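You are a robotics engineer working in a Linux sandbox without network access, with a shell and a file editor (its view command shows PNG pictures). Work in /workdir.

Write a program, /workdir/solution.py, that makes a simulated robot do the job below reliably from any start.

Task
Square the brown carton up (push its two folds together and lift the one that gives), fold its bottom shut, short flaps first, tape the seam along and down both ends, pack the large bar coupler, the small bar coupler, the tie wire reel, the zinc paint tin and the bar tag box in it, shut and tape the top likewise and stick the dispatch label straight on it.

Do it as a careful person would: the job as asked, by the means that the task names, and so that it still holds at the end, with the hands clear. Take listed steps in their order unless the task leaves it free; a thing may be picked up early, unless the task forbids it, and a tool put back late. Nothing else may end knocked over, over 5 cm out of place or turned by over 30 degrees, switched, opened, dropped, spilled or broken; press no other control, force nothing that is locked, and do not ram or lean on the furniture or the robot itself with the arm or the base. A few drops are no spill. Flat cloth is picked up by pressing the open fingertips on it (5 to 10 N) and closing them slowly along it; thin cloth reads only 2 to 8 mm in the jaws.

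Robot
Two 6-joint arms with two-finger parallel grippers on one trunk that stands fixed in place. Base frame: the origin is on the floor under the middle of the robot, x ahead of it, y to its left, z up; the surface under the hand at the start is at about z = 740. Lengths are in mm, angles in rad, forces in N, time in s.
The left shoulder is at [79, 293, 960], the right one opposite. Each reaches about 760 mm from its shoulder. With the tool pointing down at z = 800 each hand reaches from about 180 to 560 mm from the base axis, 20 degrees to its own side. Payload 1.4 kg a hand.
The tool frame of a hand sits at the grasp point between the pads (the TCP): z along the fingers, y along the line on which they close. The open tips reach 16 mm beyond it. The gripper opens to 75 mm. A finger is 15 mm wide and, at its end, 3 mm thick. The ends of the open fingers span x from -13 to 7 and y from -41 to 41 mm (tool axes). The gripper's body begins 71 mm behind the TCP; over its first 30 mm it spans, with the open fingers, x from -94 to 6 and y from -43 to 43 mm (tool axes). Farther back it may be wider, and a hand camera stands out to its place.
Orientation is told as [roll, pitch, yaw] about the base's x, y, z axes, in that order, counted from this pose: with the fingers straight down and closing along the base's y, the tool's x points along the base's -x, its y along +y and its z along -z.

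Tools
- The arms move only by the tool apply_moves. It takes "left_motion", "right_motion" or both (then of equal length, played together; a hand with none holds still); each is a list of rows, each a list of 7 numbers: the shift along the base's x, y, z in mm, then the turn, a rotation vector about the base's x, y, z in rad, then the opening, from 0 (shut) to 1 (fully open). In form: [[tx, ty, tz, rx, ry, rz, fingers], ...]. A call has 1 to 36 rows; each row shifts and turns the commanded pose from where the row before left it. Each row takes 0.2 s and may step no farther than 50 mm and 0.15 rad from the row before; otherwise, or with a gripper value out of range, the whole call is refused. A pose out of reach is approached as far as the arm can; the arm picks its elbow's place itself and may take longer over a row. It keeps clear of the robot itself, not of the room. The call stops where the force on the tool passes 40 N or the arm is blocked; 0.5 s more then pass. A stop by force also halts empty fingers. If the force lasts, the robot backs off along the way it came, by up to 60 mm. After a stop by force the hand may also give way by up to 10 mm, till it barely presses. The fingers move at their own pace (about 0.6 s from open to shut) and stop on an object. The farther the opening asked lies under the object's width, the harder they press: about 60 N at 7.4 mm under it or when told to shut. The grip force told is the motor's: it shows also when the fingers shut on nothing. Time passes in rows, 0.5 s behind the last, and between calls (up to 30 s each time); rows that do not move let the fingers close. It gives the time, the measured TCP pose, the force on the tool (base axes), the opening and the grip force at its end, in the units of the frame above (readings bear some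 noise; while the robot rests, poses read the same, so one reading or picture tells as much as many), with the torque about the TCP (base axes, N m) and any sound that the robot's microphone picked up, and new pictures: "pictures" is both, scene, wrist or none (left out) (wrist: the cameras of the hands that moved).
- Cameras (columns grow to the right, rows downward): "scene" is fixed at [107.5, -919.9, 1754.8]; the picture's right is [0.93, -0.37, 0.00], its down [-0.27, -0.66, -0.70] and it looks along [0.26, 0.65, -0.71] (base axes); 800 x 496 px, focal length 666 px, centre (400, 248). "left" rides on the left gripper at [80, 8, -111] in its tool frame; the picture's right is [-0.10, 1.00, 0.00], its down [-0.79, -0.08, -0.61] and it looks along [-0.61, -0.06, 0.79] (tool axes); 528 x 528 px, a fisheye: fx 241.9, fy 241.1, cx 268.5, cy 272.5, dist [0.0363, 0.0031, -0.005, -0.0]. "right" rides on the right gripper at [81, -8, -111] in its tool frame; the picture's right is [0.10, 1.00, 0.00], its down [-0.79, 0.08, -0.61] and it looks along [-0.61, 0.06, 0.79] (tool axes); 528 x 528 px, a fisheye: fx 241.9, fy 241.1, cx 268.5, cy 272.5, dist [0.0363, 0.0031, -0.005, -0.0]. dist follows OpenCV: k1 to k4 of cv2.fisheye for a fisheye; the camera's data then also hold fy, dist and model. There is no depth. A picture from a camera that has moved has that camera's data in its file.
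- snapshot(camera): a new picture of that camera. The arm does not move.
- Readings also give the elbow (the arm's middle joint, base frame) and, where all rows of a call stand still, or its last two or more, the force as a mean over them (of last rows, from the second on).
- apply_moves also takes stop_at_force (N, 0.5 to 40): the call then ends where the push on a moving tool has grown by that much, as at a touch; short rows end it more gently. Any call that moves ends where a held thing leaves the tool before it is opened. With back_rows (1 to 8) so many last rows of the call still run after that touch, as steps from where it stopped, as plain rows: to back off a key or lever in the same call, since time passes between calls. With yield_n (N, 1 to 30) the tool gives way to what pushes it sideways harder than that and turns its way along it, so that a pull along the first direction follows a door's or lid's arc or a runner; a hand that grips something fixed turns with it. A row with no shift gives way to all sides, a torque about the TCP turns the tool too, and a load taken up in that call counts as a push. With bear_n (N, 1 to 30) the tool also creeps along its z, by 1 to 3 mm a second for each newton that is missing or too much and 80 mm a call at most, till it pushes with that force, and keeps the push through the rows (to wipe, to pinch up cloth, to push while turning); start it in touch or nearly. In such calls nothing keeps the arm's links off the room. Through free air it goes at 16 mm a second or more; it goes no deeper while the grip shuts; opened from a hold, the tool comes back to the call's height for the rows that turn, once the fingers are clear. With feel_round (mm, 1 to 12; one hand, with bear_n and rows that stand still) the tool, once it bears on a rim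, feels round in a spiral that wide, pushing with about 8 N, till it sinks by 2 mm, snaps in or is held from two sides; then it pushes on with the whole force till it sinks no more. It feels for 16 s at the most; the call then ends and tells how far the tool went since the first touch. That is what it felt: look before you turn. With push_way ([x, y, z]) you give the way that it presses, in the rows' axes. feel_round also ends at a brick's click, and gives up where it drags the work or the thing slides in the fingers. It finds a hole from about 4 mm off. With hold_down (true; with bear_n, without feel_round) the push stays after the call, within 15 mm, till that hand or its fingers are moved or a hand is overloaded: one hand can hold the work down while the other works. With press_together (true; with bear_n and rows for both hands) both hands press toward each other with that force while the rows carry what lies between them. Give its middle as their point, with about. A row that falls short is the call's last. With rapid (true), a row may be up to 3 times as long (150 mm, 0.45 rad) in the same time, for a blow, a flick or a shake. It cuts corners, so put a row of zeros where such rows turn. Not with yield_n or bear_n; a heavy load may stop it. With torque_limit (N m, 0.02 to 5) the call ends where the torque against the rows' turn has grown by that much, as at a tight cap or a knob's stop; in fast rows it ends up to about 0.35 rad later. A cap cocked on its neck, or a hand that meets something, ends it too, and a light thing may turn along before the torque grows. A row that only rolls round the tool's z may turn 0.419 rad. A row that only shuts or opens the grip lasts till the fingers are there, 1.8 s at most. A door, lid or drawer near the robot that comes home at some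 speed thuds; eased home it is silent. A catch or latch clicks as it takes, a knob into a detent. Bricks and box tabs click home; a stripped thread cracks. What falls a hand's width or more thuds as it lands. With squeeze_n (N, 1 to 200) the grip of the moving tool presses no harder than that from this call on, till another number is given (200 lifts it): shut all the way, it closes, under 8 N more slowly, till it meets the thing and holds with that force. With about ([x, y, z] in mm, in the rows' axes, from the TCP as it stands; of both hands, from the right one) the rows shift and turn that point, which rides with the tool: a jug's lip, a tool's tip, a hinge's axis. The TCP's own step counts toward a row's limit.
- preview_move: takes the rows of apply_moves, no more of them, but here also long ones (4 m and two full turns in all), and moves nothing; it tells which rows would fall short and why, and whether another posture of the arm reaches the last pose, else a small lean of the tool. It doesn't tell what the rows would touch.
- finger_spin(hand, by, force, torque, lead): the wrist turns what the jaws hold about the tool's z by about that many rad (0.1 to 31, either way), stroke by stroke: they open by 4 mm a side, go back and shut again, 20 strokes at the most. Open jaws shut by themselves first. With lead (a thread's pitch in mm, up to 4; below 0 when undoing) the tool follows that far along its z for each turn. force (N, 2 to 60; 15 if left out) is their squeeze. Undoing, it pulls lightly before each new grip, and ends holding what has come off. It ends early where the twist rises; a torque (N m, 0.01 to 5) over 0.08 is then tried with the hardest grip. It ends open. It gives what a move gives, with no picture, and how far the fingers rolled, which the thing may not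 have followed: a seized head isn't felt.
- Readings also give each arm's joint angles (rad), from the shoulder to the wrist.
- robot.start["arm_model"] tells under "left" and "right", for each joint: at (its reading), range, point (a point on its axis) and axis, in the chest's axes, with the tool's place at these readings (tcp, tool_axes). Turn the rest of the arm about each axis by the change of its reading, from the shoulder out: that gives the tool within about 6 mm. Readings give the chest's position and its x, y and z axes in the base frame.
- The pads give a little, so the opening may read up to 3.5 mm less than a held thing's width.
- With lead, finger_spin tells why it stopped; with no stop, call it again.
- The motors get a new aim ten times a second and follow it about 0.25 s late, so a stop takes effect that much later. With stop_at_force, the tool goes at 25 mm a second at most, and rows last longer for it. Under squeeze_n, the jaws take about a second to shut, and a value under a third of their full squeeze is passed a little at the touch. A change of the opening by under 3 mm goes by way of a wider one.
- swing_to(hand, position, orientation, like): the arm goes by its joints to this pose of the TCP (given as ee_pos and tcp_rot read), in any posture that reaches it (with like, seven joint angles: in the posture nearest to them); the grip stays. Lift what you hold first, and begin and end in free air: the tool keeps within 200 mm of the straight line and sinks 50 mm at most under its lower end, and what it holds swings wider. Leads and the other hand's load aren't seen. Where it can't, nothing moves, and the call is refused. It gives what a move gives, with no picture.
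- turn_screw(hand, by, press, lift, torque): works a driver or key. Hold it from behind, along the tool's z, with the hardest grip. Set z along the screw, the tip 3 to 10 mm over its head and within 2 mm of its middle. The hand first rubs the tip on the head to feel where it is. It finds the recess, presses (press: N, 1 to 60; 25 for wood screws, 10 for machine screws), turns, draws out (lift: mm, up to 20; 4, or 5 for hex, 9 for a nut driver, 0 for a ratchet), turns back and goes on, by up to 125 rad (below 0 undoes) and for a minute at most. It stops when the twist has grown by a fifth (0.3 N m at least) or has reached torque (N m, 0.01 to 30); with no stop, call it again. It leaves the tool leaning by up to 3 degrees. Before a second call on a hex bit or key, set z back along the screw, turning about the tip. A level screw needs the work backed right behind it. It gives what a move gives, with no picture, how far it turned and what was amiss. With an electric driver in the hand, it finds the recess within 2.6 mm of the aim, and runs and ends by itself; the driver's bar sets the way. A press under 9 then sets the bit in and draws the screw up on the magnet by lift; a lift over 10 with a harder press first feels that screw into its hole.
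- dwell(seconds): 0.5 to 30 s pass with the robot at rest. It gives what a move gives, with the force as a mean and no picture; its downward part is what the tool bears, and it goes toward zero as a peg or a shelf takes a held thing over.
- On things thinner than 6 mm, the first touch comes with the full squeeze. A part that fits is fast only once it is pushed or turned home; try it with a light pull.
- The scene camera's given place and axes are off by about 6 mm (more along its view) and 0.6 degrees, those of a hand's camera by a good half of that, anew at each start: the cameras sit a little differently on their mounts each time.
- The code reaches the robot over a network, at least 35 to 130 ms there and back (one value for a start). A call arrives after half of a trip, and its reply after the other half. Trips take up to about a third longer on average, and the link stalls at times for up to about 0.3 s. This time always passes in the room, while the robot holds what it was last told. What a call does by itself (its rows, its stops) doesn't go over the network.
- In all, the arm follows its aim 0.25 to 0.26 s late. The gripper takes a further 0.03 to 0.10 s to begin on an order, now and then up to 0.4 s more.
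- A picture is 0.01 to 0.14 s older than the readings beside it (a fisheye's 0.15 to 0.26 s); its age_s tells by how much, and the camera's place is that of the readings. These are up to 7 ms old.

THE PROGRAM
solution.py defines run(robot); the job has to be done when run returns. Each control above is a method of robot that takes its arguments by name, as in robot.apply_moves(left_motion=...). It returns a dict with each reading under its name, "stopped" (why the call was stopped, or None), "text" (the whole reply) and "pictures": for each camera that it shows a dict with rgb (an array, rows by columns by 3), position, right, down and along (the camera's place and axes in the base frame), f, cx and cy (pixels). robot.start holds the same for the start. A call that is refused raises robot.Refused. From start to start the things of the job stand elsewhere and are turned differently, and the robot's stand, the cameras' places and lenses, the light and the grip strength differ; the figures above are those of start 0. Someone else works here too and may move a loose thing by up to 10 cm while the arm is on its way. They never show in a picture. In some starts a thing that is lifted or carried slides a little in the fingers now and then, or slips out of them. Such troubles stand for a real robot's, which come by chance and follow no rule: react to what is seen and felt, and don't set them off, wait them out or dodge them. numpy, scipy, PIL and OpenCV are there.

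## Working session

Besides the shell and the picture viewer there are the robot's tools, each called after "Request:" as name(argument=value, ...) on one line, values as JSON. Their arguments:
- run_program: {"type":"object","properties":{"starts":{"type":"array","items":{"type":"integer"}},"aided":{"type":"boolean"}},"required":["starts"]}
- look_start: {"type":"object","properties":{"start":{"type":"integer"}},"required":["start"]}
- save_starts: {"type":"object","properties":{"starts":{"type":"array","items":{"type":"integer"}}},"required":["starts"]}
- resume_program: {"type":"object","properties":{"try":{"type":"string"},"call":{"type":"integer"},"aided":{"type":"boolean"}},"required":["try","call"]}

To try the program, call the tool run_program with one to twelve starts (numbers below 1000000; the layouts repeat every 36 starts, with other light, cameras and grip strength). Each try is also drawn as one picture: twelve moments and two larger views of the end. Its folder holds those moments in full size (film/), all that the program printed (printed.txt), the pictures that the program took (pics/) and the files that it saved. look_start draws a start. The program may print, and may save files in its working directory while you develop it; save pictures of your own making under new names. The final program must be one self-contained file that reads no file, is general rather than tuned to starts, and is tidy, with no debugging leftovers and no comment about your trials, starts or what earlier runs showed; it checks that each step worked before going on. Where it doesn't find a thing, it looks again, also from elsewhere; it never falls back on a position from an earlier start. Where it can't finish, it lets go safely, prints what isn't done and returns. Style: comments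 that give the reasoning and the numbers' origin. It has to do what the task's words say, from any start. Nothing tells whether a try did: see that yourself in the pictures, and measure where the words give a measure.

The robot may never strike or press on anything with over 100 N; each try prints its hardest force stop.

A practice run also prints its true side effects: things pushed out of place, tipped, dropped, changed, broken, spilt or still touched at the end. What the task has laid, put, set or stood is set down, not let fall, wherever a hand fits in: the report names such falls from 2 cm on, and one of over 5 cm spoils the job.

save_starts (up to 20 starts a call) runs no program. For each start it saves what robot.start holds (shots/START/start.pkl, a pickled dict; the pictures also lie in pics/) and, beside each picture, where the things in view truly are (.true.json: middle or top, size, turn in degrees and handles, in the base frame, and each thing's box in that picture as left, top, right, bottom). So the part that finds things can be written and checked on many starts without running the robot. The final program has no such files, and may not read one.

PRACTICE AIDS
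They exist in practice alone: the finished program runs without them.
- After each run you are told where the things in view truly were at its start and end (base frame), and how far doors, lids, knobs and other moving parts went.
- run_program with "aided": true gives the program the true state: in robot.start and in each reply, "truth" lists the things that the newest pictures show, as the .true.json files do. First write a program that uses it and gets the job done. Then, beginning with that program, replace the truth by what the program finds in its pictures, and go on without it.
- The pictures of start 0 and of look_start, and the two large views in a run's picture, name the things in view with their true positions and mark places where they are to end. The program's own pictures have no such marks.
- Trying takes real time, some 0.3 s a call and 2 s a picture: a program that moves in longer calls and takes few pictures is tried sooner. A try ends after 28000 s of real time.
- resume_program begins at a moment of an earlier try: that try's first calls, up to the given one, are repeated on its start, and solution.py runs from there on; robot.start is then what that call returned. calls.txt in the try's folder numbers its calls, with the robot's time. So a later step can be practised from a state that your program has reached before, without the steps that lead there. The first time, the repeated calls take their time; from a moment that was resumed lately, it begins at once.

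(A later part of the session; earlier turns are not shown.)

Request:
run_program(starts=[104,120,101,12,32,29,115,117,118,119,121,122], aided=true)

```text
start 104: the program ran to its end; ended at 148 s after 89 calls; force stops 0; side effects: none; picture: runs/103_start104/film.png
truly, at the start (base frame, mm): brown carton middle [347.0, -67.0, 742.0], turned -58.0 degrees; large bar coupler middle [263.0, 195.0, 756.0], turned 112.0 degrees; brown carton inside top [309.0, -90.0, 828.0], turned -58.0 degrees; small bar coupler middle [361.0, 141.0, 753.0], turned -83.0 degrees; tie wire reel middle [448.0, 210.0, 755.0], turned 38.0 degrees; zinc paint tin middle [333.0, 336.0, 760.0], turned -60.0 degrees; bar tag box middle [520.0, 325.0, 755.0], turned -84.0 degrees; dispatch label middle [548.0, 205.0, 815.0], turned -89.0 degrees; brown carton left bottom flap middle [252.0, -84.0, 749.0], turned to 0.0 degrees (shut 90.0, open 0.0); brown carton left wall middle [329.0, -37.0, 749.0], turned to 2.0 degrees (shut 90.0, open 0.0); brown carton front bottom flap middle [267.0, -116.0, 742.0], turned to 0.0 degrees (shut 90.0, open 0.0); brown carton left top flap middle [405.0, 11.0, 749.0], turned to 0.0 degrees (shut 90.0, open 0.0); brown carton front top flap middle [427.0, -17.0, 742.0], turned to 0.0 degrees (shut 90.0, open 0.0); brown carton back bottom flap middle [357.0, -260.0, 752.0], turned to 0.0 degrees (shut 90.0, open 0.0); brown carton back wall middle [437.0, -211.0, 752.0], turned to 178.0 degrees (shut 90.0, open 0.0); brown carton back top flap middle [516.0, -162.0, 752.0], turned to 0.0 degrees (shut 90.0, open 0.0)
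truly, at the end (base frame, mm): brown carton middle [353.0, -143.0, 876.0], turned -83.0 degrees; large bar coupler middle [263.0, 195.0, 756.0], turned 112.0 degrees; brown carton inside top [439.0, -133.0, 921.0], turned -83.0 degrees; small bar coupler middle [361.0, 180.0, 753.0], turned -84.0 degrees; tie wire reel middle [448.0, 210.0, 755.0], turned 38.0 degrees; zinc paint tin middle [333.0, 336.0, 760.0], turned -60.0 degrees; bar tag box middle [520.0, 325.0, 755.0], turned -84.0 degrees; dispatch label middle [548.0, 205.0, 815.0], turned -89.0 degrees; brown carton right bottom flap middle [454.0, -259.0, 966.0], turned to 1.5 degrees (shut 90.0, open 0.0); brown carton left bottom flap middle [426.0, -19.0, 966.0], turned to 1.5 degrees (shut 90.0, open 0.0); brown carton right wall middle [454.0, -260.0, 876.0], turned to 85.9 degrees (shut 90.0, open 0.0); brown carton left wall middle [426.0, -18.0, 876.0], turned to 85.9 degrees (shut 90.0, open 0.0); brown carton right top flap middle [454.0, -260.0, 787.0], turned to -0.0 degrees (shut 90.0, open 0.0); brown carton left top flap middle [426.0, -18.0, 787.0], turned to 0.0 degrees (shut 90.0, open 0.0); brown carton front bottom flap middle [353.0, -143.0, 970.0], turned to 0.1 degrees (shut 90.0, open 0.0); brown carton back bottom flap middle [526.0, -135.0, 970.0], turned to 0.0 degrees (shut 90.0, open 0.0)
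truly, parts that move: brown carton left bottom flap turns from 90 (shut) to 0 (open) degrees: 0 at the start, 0 to 3.2 on the way, 1.5 at the end; brown carton left wall turns from 90 (shut) to 0 (open) degrees: 2 at the start, 2 to 134.8 on the way, 85.9 at the end; brown carton front bottom flap turns from 90 (shut) to 0 (open) degrees: 0 at the start, 0 to 0.1 on the way, 0.1 at the end; brown carton left top flap turns from 90 (shut) to 0 (open) degrees: 0 at the start, 0 to 0 on the way, 0 at the end; brown carton front top flap turns from 90 (shut) to 0 (open) degrees: 0 at the start, 0 to 0 on the way, 0 at the end; brown carton back bottom flap turns from 90 (shut) to 0 (open) degrees: 0 at the start, 0 to 0 on the way, 0 at the end; brown carton back wall turns from 90 (shut) to 0 (open) degrees: 178 at the start, 45.2 to 178 on the way, 94.1 at the end; brown carton back top flap turns from 90 (shut) to 0 (open) degrees: 0 at the start, 0 to 0 on the way, 0 at the end

start 120: the program ran to its end; ended at 132 s after 77 calls; force stops 0; side effects: none; picture: runs/103_start120/film.png
truly, at the start (base frame, mm): brown carton middle [417.0, -211.0, 742.0], turned -59.0 degrees; large bar coupler middle [507.0, 86.0, 756.0], turned 106.0 degrees; brown carton inside top [379.0, -234.0, 828.0], turned -59.0 degrees; small bar coupler middle [515.0, 177.0, 753.0], turned 24.0 degrees; tie wire reel middle [338.0, 209.0, 755.0], turned -10.0 degrees; zinc paint tin middle [373.0, 125.0, 760.0], turned -100.0 degrees; bar tag box middle [627.0, 271.0, 755.0], turned -57.0 degrees; dispatch label middle [615.0, 38.0, 815.0], turned -112.0 degrees; brown carton left bottom flap middle [322.0, -228.0, 749.0], turned to 0.0 degrees (shut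 90.0, open 0.0); brown carton left wall middle [399.0, -181.0, 749.0], turned to 2.0 degrees (shut 90.0, open 0.0); brown carton front bottom flap middle [337.0, -260.0, 742.0], turned to 0.0 degrees (shut 90.0, open 0.0); brown carton left top flap middle [476.0, -135.0, 749.0], turned to 0.0 degrees (shut 90.0, open 0.0); brown carton front top flap middle [498.0, -163.0, 742.0], turned to 0.0 degrees (shut 90.0, open 0.0); brown carton back bottom flap middle [425.0, -405.0, 752.0], turned to 0.0 degrees (shut 90.0, open 0.0); brown carton back wall middle [505.0, -357.0, 752.0], turned to 178.0 degrees (shut 90.0, open 0.0); brown carton back top flap middle [585.0, -308.0, 752.0], turned to 0.0 degrees (shut 90.0, open 0.0)
truly, at the end (base frame, mm): brown carton middle [352.0, -134.0, 876.0], turned -85.0 degrees; large bar coupler middle [507.0, 86.0, 756.0], turned 106.0 degrees; brown carton inside top [438.0, -127.0, 921.0], turned -85.0 degrees; small bar coupler middle [515.0, 177.0, 753.0], turned 24.0 degrees; tie wire reel middle [338.0, 209.0, 755.0], turned -10.0 degrees; zinc paint tin middle [373.0, 125.0, 760.0], turned -100.0 degrees; bar tag box middle [627.0, 271.0, 755.0], turned -57.0 degrees; dispatch label middle [615.0, 38.0, 815.0], turned -112.0 degrees; brown carton left bottom flap middle [428.0, -15.0, 966.0], turned to 1.5 degrees (shut 90.0, open 0.0); brown carton right bottom flap middle [449.0, -255.0, 966.0], turned to 1.4 degrees (shut 90.0, open 0.0); brown carton left wall middle [428.0, -13.0, 876.0], turned to 84.5 degrees (shut 90.0, open 0.0); brown carton right wall middle [449.0, -256.0, 876.0], turned to 84.5 degrees (shut 90.0, open 0.0); brown carton left top flap middle [428.0, -13.0, 787.0], turned to 0.0 degrees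 (shut 90.0, open 0.0); brown carton right top flap middle [449.0, -256.0, 787.0], turned to -0.0 degrees (shut 90.0, open 0.0); brown carton front bottom flap middle [352.0, -134.0, 970.0], turned to 0.3 degrees (shut 90.0, open 0.0); brown carton back bottom flap middle [526.0, -135.0, 970.0], turned to 0.0 degrees (shut 90.0, open 0.0)
truly, parts that move: brown carton left bottom flap turns from 90 (shut) to 0 (open) degrees: 0 at the start, 0 to 3.5 on the way, 1.5 at the end; brown carton left wall turns from 90 (shut) to 0 (open) degrees: 2 at the start, 2 to 135 on the way, 84.5 at the end; brown carton front bottom flap turns from 90 (shut) to 0 (open) degrees: 0 at the start, 0 to 0.3 on the way, 0.3 at the end; brown carton left top flap turns from 90 (shut) to 0 (open) degrees: 0 at the start, 0 to 0 on the way, 0 at the end; brown carton front top flap turns from 90 (shut) to 0 (open) degrees: 0 at the start, 0 to 0 on the way, 0 at the end; brown carton back bottom flap turns from 90 (shut) to 0 (open) degrees: 0 at the start, 0 to 0 on the way, 0 at the end; brown carton back wall turns from 90 (shut) to 0 (open) degrees: 178 at the start, 45 to 178 on the way, 96 at the end; brown carton back top flap turns from 90 (shut) to 0 (open) degrees: 0 at the start, 0 to 0 on the way, 0 at the end

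start 101: the program ran to its end; ended at 182 s after 102 calls; force stops 0; side effects: none; picture: runs/103_start101/film.png
truly, at the start (base frame, mm): brown carton middle [529.0, -210.0, 742.0], turned -68.0 degrees; large bar coupler middle [466.0, 48.0, 756.0], turned 42.0 degrees; brown carton inside top [487.0, -227.0, 828.0], turned -68.0 degrees; small bar coupler middle [410.0, 271.0, 753.0], turned -39.0 degrees; tie wire reel middle [377.0, -55.0, 755.0], turned -8.0 degrees; zinc paint tin middle [414.0, 167.0, 760.0], turned -91.0 degrees; bar tag box middle [537.0, 201.0, 755.0], turned 108.0 degrees; dispatch label middle [586.0, 14.0, 815.0], turned -94.0 degrees; brown carton left bottom flap middle [432.0, -211.0, 749.0], turned to 0.0 degrees (shut 90.0, open 0.0); brown carton front bottom flap middle [442.0, -245.0, 742.0], turned to 0.0 degrees (shut 90.0, open 0.0); brown carton left wall middle [516.0, -178.0, 749.0], turned to 2.0 degrees (shut 90.0, open 0.0); brown carton left top flap middle [599.0, -144.0, 749.0], turned to 0.0 degrees (shut 90.0, open 0.0); brown carton front top flap middle [616.0, -175.0, 742.0], turned to 0.0 degrees (shut 90.0, open 0.0); brown carton back bottom flap middle [505.0, -403.0, 752.0], turned to 0.0 degrees (shut 90.0, open 0.0); label feeder middle [612.0, 12.0, 777.0], turned -94.0 degrees; brown carton back wall middle [592.0, -368.0, 752.0], turned to 178.0 degrees (shut 90.0, open 0.0)
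truly, at the end (base frame, mm): brown carton middle [362.0, -122.0, 876.0], turned -79.0 degrees; large bar coupler middle [466.0, 48.0, 756.0], turned 42.0 degrees; brown carton inside top [447.0, -106.0, 921.0], turned -79.0 degrees; small bar coupler middle [410.0, 271.0, 753.0], turned -39.0 degrees; tie wire reel middle [489.0, 301.0, 755.0], turned -23.0 degrees; zinc paint tin middle [414.0, 167.0, 760.0], turned -91.0 degrees; bar tag box middle [537.0, 201.0, 755.0], turned 108.0 degrees; dispatch label middle [586.0, 14.0, 815.0], turned -94.0 degrees; brown carton right bottom flap middle [469.0, -255.0, 966.0], turned to 1.5 degrees (shut 90.0, open 0.0); brown carton left bottom flap middle [426.0, -17.0, 966.0], turned to 1.5 degrees (shut 90.0, open 0.0); brown carton left wall middle [426.0, -16.0, 876.0], turned to 69.6 degrees (shut 90.0, open 0.0); brown carton right wall middle [469.0, -256.0, 876.0], turned to 69.6 degrees (shut 90.0, open 0.0); brown carton left top flap middle [426.0, -16.0, 787.0], turned to 0.0 degrees (shut 90.0, open 0.0); brown carton right top flap middle [469.0, -256.0, 787.0], turned to 0.0 degrees (shut 90.0, open 0.0); brown carton front bottom flap middle [362.0, -122.0, 970.0], turned to 0.2 degrees (shut 90.0, open 0.0); brown carton back bottom flap middle [533.0, -150.0, 970.0], turned to 0.0 degrees (shut 90.0, open 0.0)
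truly, parts that move: brown carton left bottom flap turns from 90 (shut) to 0 (open) degrees: 0 at the start, 0 to 3.3 on the way, 1.5 at the end; brown carton front bottom flap turns from 90 (shut) to 0 (open) degrees: 0 at the start, 0 to 0.2 on the way, 0.2 at the end; brown carton left wall turns from 90 (shut) to 0 (open) degrees: 2 at the start, 2 to 134.1 on the way, 69.6 at the end; brown carton left top flap turns from 90 (shut) to 0 (open) degrees: 0 at the start, 0 to 0 on the way, 0 at the end; brown carton front top flap turns from 90 (shut) to 0 (open) degrees: 0 at the start, 0 to 0 on the way, 0 at the end; brown carton back bottom flap turns from 90 (shut) to 0 (open) degrees: 0 at the start, 0 to 0 on the way, 0 at the end; brown carton back wall turns from 90 (shut) to 0 (open) degrees: 178 at the start, 45.9 to 178 on the way, 107 at the end; brown carton right bottom flap turns from 90 (shut) to 0 (open) degrees: -0 at the start, -0 to 4.2 on the way, 1.5 at the end

start 12: the program ran to its end; ended at 139 s after 77 calls; force stops 0; side effects: none; picture: runs/103_start12/film.png
truly, at the start (base frame, mm): brown carton middle [417.0, -211.0, 742.0], turned -59.0 degrees; large bar coupler middle [507.0, 86.0, 756.0], turned 106.0 degrees; brown carton inside top [379.0, -234.0, 828.0], turned -59.0 degrees; small bar coupler middle [515.0, 177.0, 753.0], turned 24.0 degrees; tie wire reel middle [338.0, 209.0, 755.0], turned -10.0 degrees; zinc paint tin middle [373.0, 125.0, 760.0], turned -100.0 degrees; bar tag box middle [627.0, 271.0, 755.0], turned -57.0 degrees; dispatch label middle [615.0, 38.0, 815.0], turned -112.0 degrees; brown carton left bottom flap middle [322.0, -228.0, 749.0], turned to 0.0 degrees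 (shut 90.0, open 0.0); brown carton front bottom flap middle [337.0, -260.0, 742.0], turned to 0.0 degrees (shut 90.0, open 0.0); brown carton left wall middle [399.0, -181.0, 749.0], turned to 2.0 degrees (shut 90.0, open 0.0); brown carton left top flap middle [476.0, -135.0, 749.0], turned to 0.0 degrees (shut 90.0, open 0.0); brown carton front top flap middle [498.0, -163.0, 742.0], turned to 0.0 degrees (shut 90.0, open 0.0); brown carton back bottom flap middle [425.0, -405.0, 752.0], turned to 0.0 degrees (shut 90.0, open 0.0); brown carton back wall middle [505.0, -357.0, 752.0], turned to 178.0 degrees (shut 90.0, open 0.0); brown carton back top flap middle [585.0, -308.0, 752.0], turned to 0.0 degrees (shut 90.0, open 0.0)
truly, at the end (base frame, mm): brown carton middle [327.0, -157.0, 876.0], turned -54.0 degrees; large bar coupler middle [507.0, 86.0, 756.0], turned 106.0 degrees; brown carton inside top [397.0, -106.0, 921.0], turned -54.0 degrees; small bar coupler middle [515.0, 177.0, 753.0], turned 24.0 degrees; zinc paint tin middle [373.0, 125.0, 760.0], turned -100.0 degrees; bar tag box middle [627.0, 271.0, 755.0], turned -57.0 degrees; dispatch label middle [615.0, 38.0, 815.0], turned -112.0 degrees; brown carton right bottom flap middle [483.0, -238.0, 966.0], turned to 1.5 degrees (shut 90.0, open 0.0); brown carton right wall middle [483.0, -239.0, 876.0], turned to 63.7 degrees (shut 90.0, open 0.0); brown carton left bottom flap middle [341.0, -43.0, 966.0], turned to 1.4 degrees (shut 90.0, open 0.0); brown carton left wall middle [341.0, -42.0, 876.0], turned to 63.7 degrees (shut 90.0, open 0.0); brown carton right top flap middle [483.0, -240.0, 787.0], turned to -0.0 degrees (shut 90.0, open 0.0); brown carton back bottom flap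 middle [497.0, -125.0, 970.0], turned to 0.0 degrees (shut 90.0, open 0.0); brown carton back wall middle [497.0, -125.0, 876.0], turned to 116.3 degrees (shut 90.0, open 0.0); brown carton left top flap middle [341.0, -42.0, 787.0], turned to 0.0 degrees (shut 90.0, open 0.0); brown carton front bottom flap middle [327.0, -157.0, 970.0], turned to 0.1 degrees (shut 90.0, open 0.0)
truly, parts that move: brown carton left bottom flap turns from 90 (shut) to 0 (open) degrees: 0 at the start, 0 to 1.4 on the way, 1.4 at the end; brown carton front bottom flap turns from 90 (shut) to 0 (open) degrees: 0 at the start, 0 to 0.1 on the way, 0.1 at the end; brown carton left wall turns from 90 (shut) to 0 (open) degrees: 2 at the start, 2 to 133.8 on the way, 63.7 at the end; brown carton left top flap turns from 90 (shut) to 0 (open) degrees: 0 at the start, 0 to 0 on the way, 0 at the end; brown carton front top flap turns from 90 (shut) to 0 (open) degrees: 0 at the start, 0 to 0 on the way, 0 at the end; brown carton back bottom flap turns from 90 (shut) to 0 (open) degrees: 0 at the start, 0 to 0 on the way, 0 at the end; brown carton back wall turns from 90 (shut) to 0 (open) degrees: 178 at the start, 46.2 to 178 on the way, 116.3 at the end; brown carton back top flap turns from 90 (shut) to 0 (open) degrees: 0 at the start, 0 to 0 on the way, 0 at the end

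start 32: the program ran to its end; ended at 153 s after 93 calls; force stops 0; side effects: none; picture: runs/103_start32/film.png
truly, at the start (base frame, mm): brown carton middle [347.0, -67.0, 742.0], turned -58.0 degrees; large bar coupler middle [263.0, 195.0, 756.0], turned 112.0 degrees; brown carton inside top [309.0, -90.0, 828.0], turned -58.0 degrees; small bar coupler middle [361.0, 141.0, 753.0], turned -83.0 degrees; tie wire reel middle [448.0, 210.0, 755.0], turned 38.0 degrees; zinc paint tin middle [333.0, 336.0, 760.0], turned -60.0 degrees; bar tag box middle [520.0, 325.0, 755.0], turned -84.0 degrees; dispatch label middle [548.0, 205.0, 815.0], turned -89.0 degrees; brown carton left bottom flap middle [252.0, -84.0, 749.0], turned to 0.0 degrees (shut 90.0, open 0.0); brown carton left wall middle [329.0, -37.0, 749.0], turned to 2.0 degrees (shut 90.0, open 0.0); brown carton front bottom flap middle [267.0, -116.0, 742.0], turned to 0.0 degrees (shut 90.0, open 0.0); brown carton left top flap middle [405.0, 11.0, 749.0], turned to 0.0 degrees (shut 90.0, open 0.0); brown carton front top flap middle [427.0, -17.0, 742.0], turned to 0.0 degrees (shut 90.0, open 0.0); brown carton back bottom flap middle [357.0, -260.0, 752.0], turned to 0.0 degrees (shut 90.0, open 0.0); brown carton back wall middle [437.0, -211.0, 752.0], turned to 178.0 degrees (shut 90.0, open 0.0); label feeder middle [574.0, 205.0, 777.0], turned -89.0 degrees
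truly, at the end (base frame, mm): brown carton middle [353.0, -146.0, 876.0], turned -85.0 degrees; large bar coupler middle [263.0, 195.0, 756.0], turned 112.0 degrees; brown carton inside top [440.0, -138.0, 921.0], turned -85.0 degrees; small bar coupler middle [366.0, 180.0, 753.0], turned -82.0 degrees; tie wire reel middle [448.0, 210.0, 755.0], turned 38.0 degrees; zinc paint tin middle [333.0, 336.0, 760.0], turned -60.0 degrees; bar tag box middle [520.0, 325.0, 755.0], turned -84.0 degrees; dispatch label middle [548.0, 205.0, 815.0], turned -89.0 degrees; brown carton right bottom flap middle [450.0, -261.0, 966.0], turned to 1.5 degrees (shut 90.0, open 0.0); brown carton left bottom flap middle [430.0, -20.0, 966.0], turned to 1.5 degrees (shut 90.0, open 0.0); brown carton right wall middle [450.0, -262.0, 876.0], turned to 88.6 degrees (shut 90.0, open 0.0); brown carton left wall middle [430.0, -19.0, 876.0], turned to 88.6 degrees (shut 90.0, open 0.0); brown carton right top flap middle [450.0, -262.0, 787.0], turned to -0.0 degrees (shut 90.0, open 0.0); brown carton left top flap middle [430.0, -19.0, 787.0], turned to 0.0 degrees (shut 90.0, open 0.0); brown carton back bottom flap middle [527.0, -135.0, 970.0], turned to 0.0 degrees (shut 90.0, open 0.0); brown carton front bottom flap middle [353.0, -146.0, 970.0], turned to 0.1 degrees (shut 90.0, open 0.0)
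truly, parts that move: brown carton left bottom flap turns from 90 (shut) to 0 (open) degrees: 0 at the start, 0 to 4.1 on the way, 1.5 at the end; brown carton left wall turns from 90 (shut) to 0 (open) degrees: 2 at the start, 2 to 133.3 on the way, 88.6 at the end; brown carton front bottom flap turns from 90 (shut) to 0 (open) degrees: 0 at the start, 0 to 0.1 on the way, 0.1 at the end; brown carton left top flap turns from 90 (shut) to 0 (open) degrees: 0 at the start, 0 to 0 on the way, 0 at the end; brown carton front top flap turns from 90 (shut) to 0 (open) degrees: 0 at the start, 0 to 0 on the way, 0 at the end; brown carton back bottom flap turns from 90 (shut) to 0 (open) degrees: 0 at the start, 0 to 0 on the way, 0 at the end; brown carton back wall turns from 90 (shut) to 0 (open) degrees: 178 at the start, 46.7 to 178 on the way, 90.5 at the end; brown carton back top flap turns from 90 (shut) to 0 (open) degrees: 0 at the start, 0 to 0 on the way, 0 at the end

start 29: the program ran to its end; ended at 215 s after 119 calls; force stops 0; side effects: none; picture: runs/103_start29/film.png
truly, at the start (base frame, mm): brown carton middle [529.0, -210.0, 742.0], turned -68.0 degrees; large bar coupler middle [466.0, 48.0, 756.0], turned 42.0 degrees; brown carton inside top [487.0, -227.0, 828.0], turned -68.0 degrees; small bar coupler middle [410.0, 271.0, 753.0], turned -39.0 degrees; tie wire reel middle [377.0, -55.0, 755.0], turned -8.0 degrees; zinc paint tin middle [414.0, 167.0, 760.0], turned -91.0 degrees; bar tag box middle [537.0, 201.0, 755.0], turned 108.0 degrees; dispatch label middle [586.0, 14.0, 815.0], turned -94.0 degrees; brown carton left bottom flap middle [432.0, -211.0, 749.0], turned to 0.0 degrees (shut 90.0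, open 0.0); brown carton front bottom flap middle [442.0, -245.0, 742.0], turned to 0.0 degrees (shut 90.0, open 0.0); brown carton left wall middle [516.0, -178.0, 749.0], turned to 2.0 degrees (shut 90.0, open 0.0); brown carton back bottom flap middle [505.0, -403.0, 752.0], turned to 0.0 degrees (shut 90.0, open 0.0); brown carton left top flap middle [599.0, -144.0, 749.0], turned to 0.0 degrees (shut 90.0, open 0.0); brown carton front top flap middle [616.0, -175.0, 742.0], turned to 0.0 degrees (shut 90.0, open 0.0); brown carton back wall middle [592.0, -368.0, 752.0], turned to 178.0 degrees (shut 90.0, open 0.0); label feeder middle [612.0, 12.0, 777.0], turned -94.0 degrees
truly, at the end (base frame, mm): brown carton middle [340.0, -146.0, 876.0], turned -86.0 degrees; large bar coupler middle [466.0, 48.0, 756.0], turned 42.0 degrees; brown carton inside top [427.0, -140.0, 921.0], turned -86.0 degrees; small bar coupler middle [410.0, 271.0, 753.0], turned -39.0 degrees; tie wire reel middle [511.0, 300.0, 755.0], turned 64.0 degrees; bar tag box middle [537.0, 201.0, 755.0], turned 108.0 degrees; dispatch label middle [586.0, 14.0, 815.0], turned -94.0 degrees; brown carton right bottom flap middle [435.0, -259.0, 966.0], turned to 1.4 degrees (shut 90.0, open 0.0); brown carton left bottom flap middle [419.0, -18.0, 966.0], turned to 1.5 degrees (shut 90.0, open 0.0); brown carton left wall middle [419.0, -17.0, 876.0], turned to 90.8 degrees (shut 90.0, open 0.0); brown carton right wall middle [436.0, -260.0, 876.0], turned to 90.8 degrees (shut 90.0, open 0.0); brown carton left top flap middle [419.0, -17.0, 787.0], turned to 0.0 degrees (shut 90.0, open 0.0); brown carton right top flap middle [435.0, -260.0, 787.0], turned to -0.0 degrees (shut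 90.0, open 0.0); brown carton front bottom flap middle [341.0, -146.0, 970.0], turned to 0.0 degrees (shut 90.0, open 0.0); brown carton back bottom flap middle [513.0, -131.0, 970.0], turned to 0.4 degrees (shut 90.0, open 0.0); brown carton back wall middle [514.0, -131.0, 876.0], turned to 89.2 degrees (shut 90.0, open 0.0)
truly, parts that move: brown carton left bottom flap turns from 90 (shut) to 0 (open) degrees: 0 at the start, 0 to 3 on the way, 1.5 at the end; brown carton front bottom flap turns from 90 (shut) to 0 (open) degrees: 0 at the start, 0 to 0 on the way, 0 at the end; brown carton left wall turns from 90 (shut) to 0 (open) degrees: 2 at the start, 2 to 134.4 on the way, 90.8 at the end; brown carton back bottom flap turns from 90 (shut) to 0 (open) degrees: 0 at the start, 0 to 0.4 on the way, 0.4 at the end; brown carton left top flap turns from 90 (shut) to 0 (open) degrees: 0 at the start, 0 to 0 on the way, 0 at the end; brown carton front top flap turns from 90 (shut) to 0 (open) degrees: 0 at the start, 0 to 0 on the way, 0 at the end; brown carton back wall turns from 90 (shut) to 0 (open) degrees: 178 at the start, 45.6 to 178 on the way, 89.2 at the end; brown carton right bottom flap turns from 90 (shut) to 0 (open) degrees: -0 at the start, -0.1 to 3.5 on the way, 1.4 at the end

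start 115: the program ran to its end; ended at 116 s after 67 calls; force stops 0; side effects: none; picture: runs/103_start115/film.png
truly, at the start (base frame, mm): brown carton middle [415.0, -193.0, 742.0], turned -98.0 degrees; large bar coupler middle [336.0, 155.0, 756.0], turned 26.0 degrees; brown carton inside top [371.0, -187.0, 828.0], turned -98.0 degrees; small bar coupler middle [408.0, 38.0, 753.0], turned -73.0 degrees; tie wire reel middle [490.0, 29.0, 755.0], turned -84.0 degrees; zinc paint tin middle [476.0, 197.0, 760.0], turned 100.0 degrees; bar tag box middle [585.0, 210.0, 755.0], turned -50.0 degrees; dispatch label middle [617.0, 62.0, 815.0], turned -92.0 degrees; brown carton left bottom flap middle [331.0, -146.0, 749.0], turned to 0.0 degrees (shut 90.0, open 0.0); brown carton front bottom flap middle [322.0, -180.0, 742.0], turned to 0.0 degrees (shut 90.0, open 0.0); brown carton left wall middle [420.0, -158.0, 749.0], turned to 2.0 degrees (shut 90.0, open 0.0); brown carton left top flap middle [509.0, -171.0, 749.0], turned to 0.0 degrees (shut 90.0, open 0.0); brown carton back bottom flap middle [298.0, -348.0, 752.0], turned to 0.0 degrees (shut 90.0, open 0.0); brown carton front top flap middle [508.0, -206.0, 742.0], turned to 0.0 degrees (shut 90.0, open 0.0); brown carton back wall middle [391.0, -361.0, 752.0], turned to 178.0 degrees (shut 90.0, open 0.0); brown carton back top flap middle [484.0, -374.0, 752.0], turned to 0.0 degrees (shut 90.0, open 0.0)
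truly, at the end (base frame, mm): brown carton middle [346.0, -154.0, 876.0], turned -86.0 degrees; large bar coupler middle [336.0, 155.0, 756.0], turned 26.0 degrees; brown carton inside top [433.0, -148.0, 921.0], turned -86.0 degrees; small bar coupler middle [408.0, 38.0, 753.0], turned -73.0 degrees; tie wire reel middle [490.0, 29.0, 755.0], turned -84.0 degrees; zinc paint tin middle [476.0, 197.0, 760.0], turned 100.0 degrees; bar tag box middle [585.0, 210.0, 755.0], turned -50.0 degrees; dispatch label middle [617.0, 62.0, 815.0], turned -92.0 degrees; brown carton right bottom flap middle [440.0, -263.0, 966.0], turned to 1.4 degrees (shut 90.0, open 0.0); brown carton left bottom flap middle [424.0, -22.0, 966.0], turned to 1.4 degrees (shut 90.0, open 0.0); brown carton left wall middle [424.0, -21.0, 876.0], turned to 93.8 degrees (shut 90.0, open 0.0); brown carton right wall middle [441.0, -264.0, 876.0], turned to 93.8 degrees (shut 90.0, open 0.0); brown carton left top flap middle [424.0, -21.0, 787.0], turned to 0.0 degrees (shut 90.0, open 0.0); brown carton right top flap middle [440.0, -264.0, 787.0], turned to -0.0 degrees (shut 90.0, open 0.0); brown carton front bottom flap middle [346.0, -154.0, 970.0], turned to 0.1 degrees (shut 90.0, open 0.0); brown carton back bottom flap middle [518.0, -130.0, 970.0], turned to 0.0 degrees (shut 90.0, open 0.0)
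truly, parts that move: brown carton left bottom flap turns from 90 (shut) to 0 (open) degrees: 0 at the start, 0 to 4.2 on the way, 1.4 at the end; brown carton front bottom flap turns from 90 (shut) to 0 (open) degrees: 0 at the start, 0 to 0.1 on the way, 0.1 at the end; brown carton left wall turns from 90 (shut) to 0 (open) degrees: 2 at the start, 2 to 133.3 on the way, 93.8 at the end; brown carton left top flap turns from 90 (shut) to 0 (open) degrees: 0 at the start, 0 to 0 on the way, 0 at the end; brown carton back bottom flap turns from 90 (shut) to 0 (open) degrees: 0 at the start, 0 to 0 on the way, 0 at the end; brown carton front top flap turns from 90 (shut) to 0 (open) degrees: 0 at the start, 0 to 0.1 on the way, 0.1 at the end; brown carton back wall turns from 90 (shut) to 0 (open) degrees: 178 at the start, 46.7 to 178 on the way, 87.9 at the end; brown carton back top flap turns from 90 (shut) to 0 (open) degrees: 0 at the start, 0 to 0 on the way, 0 at the end

start 117: the program ran to its end; ended at 133 s after 77 calls; force stops 0; side effects: none; picture: runs/103_start117/film.png
truly, at the start (base frame, mm): brown carton middle [434.0, -170.0, 742.0], turned -71.0 degrees; large bar coupler middle [399.0, 248.0, 756.0], turned 84.0 degrees; brown carton inside top [392.0, -185.0, 828.0], turned -71.0 degrees; small bar coupler middle [370.0, 178.0, 753.0], turned 69.0 degrees; tie wire reel middle [531.0, 45.0, 755.0], turned 92.0 degrees; zinc paint tin middle [559.0, 254.0, 760.0], turned 179.0 degrees; bar tag box middle [496.0, 137.0, 755.0], turned 43.0 degrees; dispatch label middle [628.0, 122.0, 815.0], turned -78.0 degrees; brown carton left bottom flap middle [338.0, -167.0, 749.0], turned to 0.0 degrees (shut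 90.0, open 0.0); brown carton front bottom flap middle [346.0, -201.0, 742.0], turned to 0.0 degrees (shut 90.0, open 0.0); brown carton left wall middle [423.0, -137.0, 749.0], turned to 2.0 degrees (shut 90.0, open 0.0); brown carton left top flap middle [508.0, -108.0, 749.0], turned to 0.0 degrees (shut 90.0, open 0.0); brown carton front top flap middle [523.0, -139.0, 742.0], turned to 0.0 degrees (shut 90.0, open 0.0); brown carton back bottom flap middle [402.0, -362.0, 752.0], turned to 0.0 degrees (shut 90.0, open 0.0); brown carton back wall middle [490.0, -331.0, 752.0], turned to 178.0 degrees (shut 90.0, open 0.0); brown carton right bottom flap middle [417.0, -394.0, 745.0], turned to -0.0 degrees (shut 90.0, open 0.0)
truly, at the end (base frame, mm): brown carton middle [353.0, -139.0, 876.0], turned -85.0 degrees; brown carton inside top [439.0, -132.0, 921.0], turned -85.0 degrees; tie wire reel middle [531.0, 45.0, 755.0], turned 92.0 degrees; zinc paint tin middle [559.0, 254.0, 760.0], turned 179.0 degrees; bar tag box middle [496.0, 137.0, 755.0], turned 43.0 degrees; dispatch label middle [628.0, 122.0, 815.0], turned -78.0 degrees; brown carton right bottom flap middle [450.0, -257.0, 966.0], turned to 1.5 degrees (shut 90.0, open 0.0); brown carton left bottom flap middle [430.0, -16.0, 966.0], turned to 1.5 degrees (shut 90.0, open 0.0); brown carton right wall middle [450.0, -258.0, 876.0], turned to 87.0 degrees (shut 90.0, open 0.0); brown carton left wall middle [430.0, -15.0, 876.0], turned to 87.0 degrees (shut 90.0, open 0.0); brown carton right top flap middle [450.0, -258.0, 787.0], turned to -0.0 degrees (shut 90.0, open 0.0); brown carton left top flap middle [430.0, -15.0, 787.0], turned to 0.0 degrees (shut 90.0, open 0.0); brown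 carton front bottom flap middle [353.0, -139.0, 970.0], turned to 0.3 degrees (shut 90.0, open 0.0); brown carton back bottom flap middle [527.0, -133.0, 970.0], turned to 0.0 degrees (shut 90.0, open 0.0); brown carton back wall middle [527.0, -133.0, 876.0], turned to 93.0 degrees (shut 90.0, open 0.0); brown carton front top flap middle [354.0, -139.0, 783.0], turned to 0.7 degrees (shut 90.0, open 0.0)
truly, parts that move: brown carton left bottom flap turns from 90 (shut) to 0 (open) degrees: 0 at the start, 0 to 4.1 on the way, 1.5 at the end; brown carton front bottom flap turns from 90 (shut) to 0 (open) degrees: 0 at the start, 0 to 0.3 on the way, 0.3 at the end; brown carton left wall turns from 90 (shut) to 0 (open) degrees: 2 at the start, 2 to 135 on the way, 87 at the end; brown carton left top flap turns from 90 (shut) to 0 (open) degrees: 0 at the start, 0 to 0 on the way, 0 at the end; brown carton front top flap turns from 90 (shut) to 0 (open) degrees: 0 at the start, 0 to 0.8 on the way, 0.7 at the end; brown carton back bottom flap turns from 90 (shut) to 0 (open) degrees: 0 at the start, 0 to 0 on the way, 0 at the end; brown carton back wall turns from 90 (shut) to 0 (open) degrees: 178 at the start, 45 to 178 on the way, 93 at the end; brown carton right bottom flap turns from 90 (shut) to 0 (open) degrees: -0 at the start, -0 to 2.5 on the way, 1.5 at the end

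start 118: the program ran to its end; ended at 145 s after 79 calls; force stops 0; side effects: none; picture: runs/103_start118/film.png
truly, at the start (base frame, mm): brown carton middle [410.0, -95.0, 742.0], turned -90.0 degrees; large bar coupler middle [442.0, 321.0, 756.0], turned 174.0 degrees; brown carton inside top [365.0, -95.0, 828.0], turned -90.0 degrees; small bar coupler middle [438.0, 67.0, 753.0], turned 75.0 degrees; tie wire reel middle [411.0, 173.0, 755.0], turned -69.0 degrees; zinc paint tin middle [296.0, 297.0, 760.0], turned 149.0 degrees; bar tag box middle [525.0, 269.0, 755.0], turned 132.0 degrees; dispatch label middle [555.0, 120.0, 815.0], turned -90.0 degrees; brown carton left bottom flap middle [320.0, -60.0, 749.0], turned to 0.0 degrees (shut 90.0, open 0.0); brown carton front bottom flap middle [316.0, -95.0, 742.0], turned to 0.0 degrees (shut 90.0, open 0.0); brown carton left wall middle [410.0, -60.0, 749.0], turned to 2.0 degrees (shut 90.0, open 0.0); brown carton back bottom flap middle [316.0, -265.0, 752.0], turned to 0.0 degrees (shut 90.0, open 0.0); brown carton left top flap middle [500.0, -60.0, 749.0], turned to 0.0 degrees (shut 90.0, open 0.0); brown carton front top flap middle [504.0, -95.0, 742.0], turned to 0.0 degrees (shut 90.0, open 0.0); brown carton back wall middle [410.0, -265.0, 752.0], turned to 178.0 degrees (shut 90.0, open 0.0); brown carton back top flap middle [504.0, -265.0, 752.0], turned to 0.0 degrees (shut 90.0, open 0.0)
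truly, at the end (base frame, mm): brown carton middle [348.0, -146.0, 876.0], turned -84.0 degrees; brown carton inside top [434.0, -137.0, 921.0], turned -84.0 degrees; small bar coupler middle [319.0, 139.0, 753.0], turned 76.0 degrees; tie wire reel middle [411.0, 173.0, 755.0], turned -69.0 degrees; zinc paint tin middle [296.0, 297.0, 760.0], turned 149.0 degrees; bar tag box middle [525.0, 269.0, 755.0], turned 132.0 degrees; dispatch label middle [555.0, 120.0, 815.0], turned -90.0 degrees; brown carton right bottom flap middle [447.0, -261.0, 966.0], turned to 1.5 degrees (shut 90.0, open 0.0); brown carton left bottom flap middle [423.0, -20.0, 966.0], turned to 1.4 degrees (shut 90.0, open 0.0); brown carton left wall middle [423.0, -19.0, 876.0], turned to 87.5 degrees (shut 90.0, open 0.0); brown carton right wall middle [447.0, -262.0, 876.0], turned to 87.5 degrees (shut 90.0, open 0.0); brown carton left top flap middle [423.0, -19.0, 787.0], turned to 0.0 degrees (shut 90.0, open 0.0); brown carton right top flap middle [447.0, -262.0, 787.0], turned to -0.0 degrees (shut 90.0, open 0.0); brown carton back bottom flap middle [521.0, -136.0, 970.0], turned to 0.0 degrees (shut 90.0, open 0.0); brown carton front bottom flap middle [348.0, -146.0, 970.0], turned to 0.0 degrees (shut 90.0, open 0.0); brown carton back wall middle [521.0, -136.0, 876.0], turned to 92.5 degrees (shut 90.0, open 0.0)
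truly, parts that move: brown carton left bottom flap turns from 90 (shut) to 0 (open) degrees: 0 at the start, 0 to 4.3 on the way, 1.4 at the end; brown carton front bottom flap turns from 90 (shut) to 0 (open) degrees: 0 at the start, 0 to 0 on the way, 0 at the end; brown carton left wall turns from 90 (shut) to 0 (open) degrees: 2 at the start, 2 to 134.2 on the way, 87.5 at the end; brown carton back bottom flap turns from 90 (shut) to 0 (open) degrees: 0 at the start, 0 to 0 on the way, 0 at the end; brown carton left top flap turns from 90 (shut) to 0 (open) degrees: 0 at the start, 0 to 0 on the way, 0 at the end; brown carton front top flap turns from 90 (shut) to 0 (open) degrees: 0 at the start, 0 to 0 on the way, 0 at the end; brown carton back wall turns from 90 (shut) to 0 (open) degrees: 178 at the start, 45.8 to 178 on the way, 92.5 at the end; brown carton back top flap turns from 90 (shut) to 0 (open) degrees: 0 at the start, 0 to 0 on the way, 0 at the end

start 119: the program ran to its end; ended at 136 s after 87 calls; force stops 0; side effects: none; picture: runs/103_start119/film.png
truly, at the start (base frame, mm): brown carton middle [360.0, -34.0, 742.0], turned -89.0 degrees; large bar coupler middle [326.0, 168.0, 756.0], turned -52.0 degrees; brown carton inside top [316.0, -35.0, 828.0], turned -89.0 degrees; small bar coupler middle [289.0, 383.0, 753.0], turned 65.0 degrees; tie wire reel middle [422.0, 185.0, 755.0], turned 158.0 degrees; zinc paint tin middle [367.0, 331.0, 760.0], turned -161.0 degrees; bar tag box middle [528.0, 410.0, 755.0], turned 45.0 degrees; dispatch label middle [555.0, 220.0, 815.0], turned -90.0 degrees; brown carton left bottom flap middle [270.0, -1.0, 749.0], turned to 0.0 degrees (shut 90.0,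 open 0.0); brown carton front bottom flap middle [266.0, -36.0, 742.0], turned to 0.0 degrees (shut 90.0, open 0.0); brown carton left wall middle [360.0, 1.0, 749.0], turned to 2.0 degrees (shut 90.0, open 0.0); brown carton left top flap middle [450.0, 3.0, 749.0], turned to 0.0 degrees (shut 90.0, open 0.0); brown carton back bottom flap middle [270.0, -206.0, 752.0], turned to 0.0 degrees (shut 90.0, open 0.0); brown carton front top flap middle [454.0, -32.0, 742.0], turned to 0.0 degrees (shut 90.0, open 0.0); brown carton back wall middle [364.0, -204.0, 752.0], turned to 178.0 degrees (shut 90.0, open 0.0); brown carton back top flap middle [457.0, -202.0, 752.0], turned to 0.0 degrees (shut 90.0, open 0.0)
truly, at the end (base frame, mm): brown carton middle [343.0, -146.0, 876.0], turned -84.0 degrees; large bar coupler middle [326.0, 168.0, 756.0], turned -52.0 degrees; brown carton inside top [430.0, -137.0, 921.0], turned -84.0 degrees; small bar coupler middle [289.0, 383.0, 753.0], turned 65.0 degrees; tie wire reel middle [422.0, 185.0, 755.0], turned 158.0 degrees; zinc paint tin middle [367.0, 331.0, 760.0], turned -161.0 degrees; bar tag box middle [528.0, 410.0, 755.0], turned 45.0 degrees; dispatch label middle [555.0, 220.0, 815.0], turned -90.0 degrees; brown carton right bottom flap middle [442.0, -260.0, 966.0], turned to 1.5 degrees (shut 90.0, open 0.0); brown carton left bottom flap middle [418.0, -20.0, 966.0], turned to 1.5 degrees (shut 90.0, open 0.0); brown carton right wall middle [442.0, -261.0, 876.0], turned to 87.9 degrees (shut 90.0, open 0.0); brown carton left wall middle [418.0, -19.0, 876.0], turned to 87.9 degrees (shut 90.0, open 0.0); brown carton right top flap middle [442.0, -261.0, 787.0], turned to -0.0 degrees (shut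 90.0, open 0.0); brown carton left top flap middle [418.0, -19.0, 787.0], turned to 0.0 degrees (shut 90.0, open 0.0); brown carton front bottom flap middle [344.0, -146.0, 970.0], turned to 0.3 degrees (shut 90.0, open 0.0); brown carton back bottom flap middle [517.0, -134.0, 970.0], turned to 0.0 degrees (shut 90.0, open 0.0)
truly, parts that move: brown carton left bottom flap turns from 90 (shut) to 0 (open) degrees: 0 at the start, 0 to 3.8 on the way, 1.5 at the end; brown carton front bottom flap turns from 90 (shut) to 0 (open) degrees: 0 at the start, 0 to 0.3 on the way, 0.3 at the end; brown carton left wall turns from 90 (shut) to 0 (open) degrees: 2 at the start, 2 to 134.1 on the way, 87.9 at the end; brown carton left top flap turns from 90 (shut) to 0 (open) degrees: 0 at the start, 0 to 0 on the way, 0 at the end; brown carton back bottom flap turns from 90 (shut) to 0 (open) degrees: 0 at the start, 0 to 0 on the way, 0 at the end; brown carton front top flap turns from 90 (shut) to 0 (open) degrees: 0 at the start, 0 to 0.3 on the way, 0.3 at the end; brown carton back wall turns from 90 (shut) to 0 (open) degrees: 178 at the start, 45.9 to 178 on the way, 92.1 at the end; brown carton back top flap turns from 90 (shut) to 0 (open) degrees: 0 at the start, 0 to 0 on the way, 0 at the end

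start 121: the program ran to its end; ended at 150 s after 99 calls; force stops 0; side effects: none; picture: runs/103_start121/film.png
truly, at the start (base frame, mm): brown carton middle [517.0, -23.0, 742.0], turned -101.0 degrees; large bar coupler middle [510.0, 200.0, 756.0], turned 27.0 degrees; brown carton inside top [474.0, -15.0, 828.0], turned -101.0 degrees; small bar coupler middle [362.0, 367.0, 753.0], turned 89.0 degrees; tie wire reel middle [454.0, 408.0, 755.0], turned 95.0 degrees; zinc paint tin middle [481.0, 311.0, 760.0], turned -80.0 degrees; bar tag box middle [691.0, 343.0, 755.0], turned -10.0 degrees; dispatch label middle [655.0, 220.0, 815.0], turned -90.0 degrees; brown carton front bottom flap middle [425.0, -6.0, 742.0], turned to 0.0 degrees (shut 90.0, open 0.0); brown carton back bottom flap middle [394.0, -173.0, 752.0], turned to 0.0 degrees (shut 90.0, open 0.0); brown carton left bottom flap middle [435.0, 28.0, 749.0], turned to 0.0 degrees (shut 90.0, open 0.0); brown carton right bottom flap middle [392.0, -208.0, 745.0], turned to -0.0 degrees (shut 90.0, open 0.0); brown carton back wall middle [486.0, -190.0, 752.0], turned to 178.0 degrees (shut 90.0, open 0.0); brown carton left wall middle [524.0, 11.0, 749.0], turned to 2.0 degrees (shut 90.0, open 0.0); brown carton front top flap middle [610.0, -40.0, 742.0], turned to 0.0 degrees (shut 90.0, open 0.0); brown carton left top flap middle [612.0, -5.0, 749.0], turned to 0.0 degrees (shut 90.0, open 0.0)
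truly, at the end (base frame, mm): brown carton middle [339.0, -147.0, 876.0], turned -86.0 degrees; large bar coupler middle [510.0, 200.0, 756.0], turned 27.0 degrees; brown carton inside top [425.0, -140.0, 921.0], turned -86.0 degrees; small bar coupler middle [362.0, 367.0, 753.0], turned 89.0 degrees; tie wire reel middle [454.0, 408.0, 755.0], turned 95.0 degrees; zinc paint tin middle [481.0, 311.0, 760.0], turned -80.0 degrees; bar tag box middle [691.0, 343.0, 755.0], turned -10.0 degrees; dispatch label middle [655.0, 220.0, 815.0], turned -90.0 degrees; brown carton right bottom flap middle [435.0, -262.0, 966.0], turned to 1.5 degrees (shut 90.0, open 0.0); brown carton left bottom flap middle [417.0, -21.0, 966.0], turned to 1.4 degrees (shut 90.0, open 0.0); brown carton right wall middle [435.0, -263.0, 876.0], turned to 88.9 degrees (shut 90.0, open 0.0); brown carton left wall middle [416.0, -20.0, 876.0], turned to 88.9 degrees (shut 90.0, open 0.0); brown carton left top flap middle [416.0, -20.0, 787.0], turned to 0.0 degrees (shut 90.0, open 0.0); brown carton right top flap middle [435.0, -263.0, 787.0], turned to 0.0 degrees (shut 90.0, open 0.0); brown carton back bottom flap middle [512.0, -137.0, 970.0], turned to 0.0 degrees (shut 90.0, open 0.0); brown carton front bottom flap middle [339.0, -147.0, 970.0], turned to 0.6 degrees (shut 90.0, open 0.0)
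truly, parts that move: brown carton front bottom flap turns from 90 (shut) to 0 (open) degrees: 0 at the start, 0 to 0.6 on the way, 0.6 at the end; brown carton back bottom flap turns from 90 (shut) to 0 (open) degrees: 0 at the start, 0 to 0 on the way, 0 at the end; brown carton left bottom flap turns from 90 (shut) to 0 (open) degrees: 0 at the start, 0 to 3.8 on the way, 1.4 at the end; brown carton right bottom flap turns from 90 (shut) to 0 (open) degrees: -0 at the start, -0 to 1.7 on the way, 1.5 at the end; brown carton back wall turns from 90 (shut) to 0 (open) degrees: 178 at the start, 46.2 to 178 on the way, 90.8 at the end; brown carton left wall turns from 90 (shut) to 0 (open) degrees: 2 at the start, 2 to 133.8 on the way, 88.9 at the end; brown carton front top flap turns from 90 (shut) to 0 (open) degrees: 0 at the start, 0 to 0.1 on the way, 0.1 at the end; brown carton left top flap turns from 90 (shut) to 0 (open) degrees: 0 at the start, 0 to 0 on the way, 0 at the end

start 122: the program ran to its end; ended at 125 s after 71 calls; force stops 0; side effects: none; picture: runs/103_start122/film.png
truly, at the start (base frame, mm): brown carton middle [373.0, -39.0, 742.0], turned -92.0 degrees; large bar coupler middle [302.0, 194.0, 756.0], turned 178.0 degrees; brown carton inside top [329.0, -38.0, 828.0], turned -92.0 degrees; small bar coupler middle [373.0, 301.0, 753.0], turned -156.0 degrees; tie wire reel middle [429.0, 221.0, 755.0], turned 177.0 degrees; zinc paint tin middle [364.0, 414.0, 760.0], turned -152.0 degrees; bar tag box middle [488.0, 429.0, 755.0], turned -79.0 degrees; dispatch label middle [538.0, 213.0, 815.0], turned -126.0 degrees; brown carton left bottom flap middle [285.0, -2.0, 749.0], turned to 0.0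 degrees (shut 90.0, open 0.0); brown carton front bottom flap middle [280.0, -37.0, 742.0], turned to 0.0 degrees (shut 90.0, open 0.0); brown carton left wall middle [375.0, -4.0, 749.0], turned to 2.0 degrees (shut 90.0, open 0.0); brown carton left top flap middle [464.0, -7.0, 749.0], turned to 0.0 degrees (shut 90.0, open 0.0); brown carton back bottom flap middle [274.0, -206.0, 752.0], turned to 0.0 degrees (shut 90.0, open 0.0); brown carton front top flap middle [467.0, -42.0, 742.0], turned to 0.0 degrees (shut 90.0, open 0.0); brown carton back wall middle [368.0, -209.0, 752.0], turned to 178.0 degrees (shut 90.0, open 0.0); label feeder middle [560.0, 197.0, 777.0], turned -126.0 degrees
truly, at the end (base frame, mm): brown carton middle [362.0, -137.0, 876.0], turned -89.0 degrees; large bar coupler middle [302.0, 194.0, 756.0], turned 178.0 degrees; small bar coupler middle [373.0, 301.0, 753.0], turned -156.0 degrees; tie wire reel middle [429.0, 221.0, 755.0], turned 177.0 degrees; zinc paint tin middle [364.0, 414.0, 760.0], turned -152.0 degrees; bar tag box middle [488.0, 429.0, 755.0], turned -79.0 degrees; dispatch label middle [538.0, 213.0, 815.0], turned -126.0 degrees; brown carton right bottom flap middle [450.0, -261.0, 966.0], turned to 1.4 degrees (shut 90.0, open 0.0); brown carton left bottom flap middle [447.0, -20.0, 966.0], turned to 1.5 degrees (shut 90.0, open 0.0); brown carton right wall middle [450.0, -262.0, 876.0], turned to 86.8 degrees (shut 90.0, open 0.0); brown carton left wall middle [447.0, -19.0, 876.0], turned to 86.8 degrees (shut 90.0, open 0.0); brown carton right top flap middle [450.0, -262.0, 787.0], turned to -0.0 degrees (shut 90.0, open 0.0); brown carton left top flap middle [447.0, -19.0, 787.0], turned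 to 0.0 degrees (shut 90.0, open 0.0); brown carton front bottom flap middle [362.0, -137.0, 970.0], turned to 0.1 degrees (shut 90.0, open 0.0); brown carton back bottom flap middle [535.0, -144.0, 970.0], turned to 0.0 degrees (shut 90.0, open 0.0); red tape gun middle [454.0, -421.0, 769.0], turned 10.0 degrees
truly, parts that move: brown carton left bottom flap turns from 90 (shut) to 0 (open) degrees: 0 at the start, 0 to 2.3 on the way, 1.5 at the end; brown carton front bottom flap turns from 90 (shut) to 0 (open) degrees: 0 at the start, 0 to 0.1 on the way, 0.1 at the end; brown carton left wall turns from 90 (shut) to 0 (open) degrees: 2 at the start, 2 to 132.9 on the way, 86.8 at the end; brown carton left top flap turns from 90 (shut) to 0 (open) degrees: 0 at the start, 0 to 0 on the way, 0 at the end; brown carton back bottom flap turns from 90 (shut) to 0 (open) degrees: 0 at the start, 0 to 0 on the way, 0 at the end; brown carton front top flap turns from 90 (shut) to 0 (open) degrees: 0 at the start, 0 to 0.1 on the way, 0.1 at the end; brown carton back wall turns from 90 (shut) to 0 (open) degrees: 178 at the start, 47.1 to 178 on the way, 93.2 at the end; brown carton right bottom flap turns from 90 (shut) to 0 (open) degrees: -0 at the start, -0 to 2 on the way, 1.4 at the end
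```

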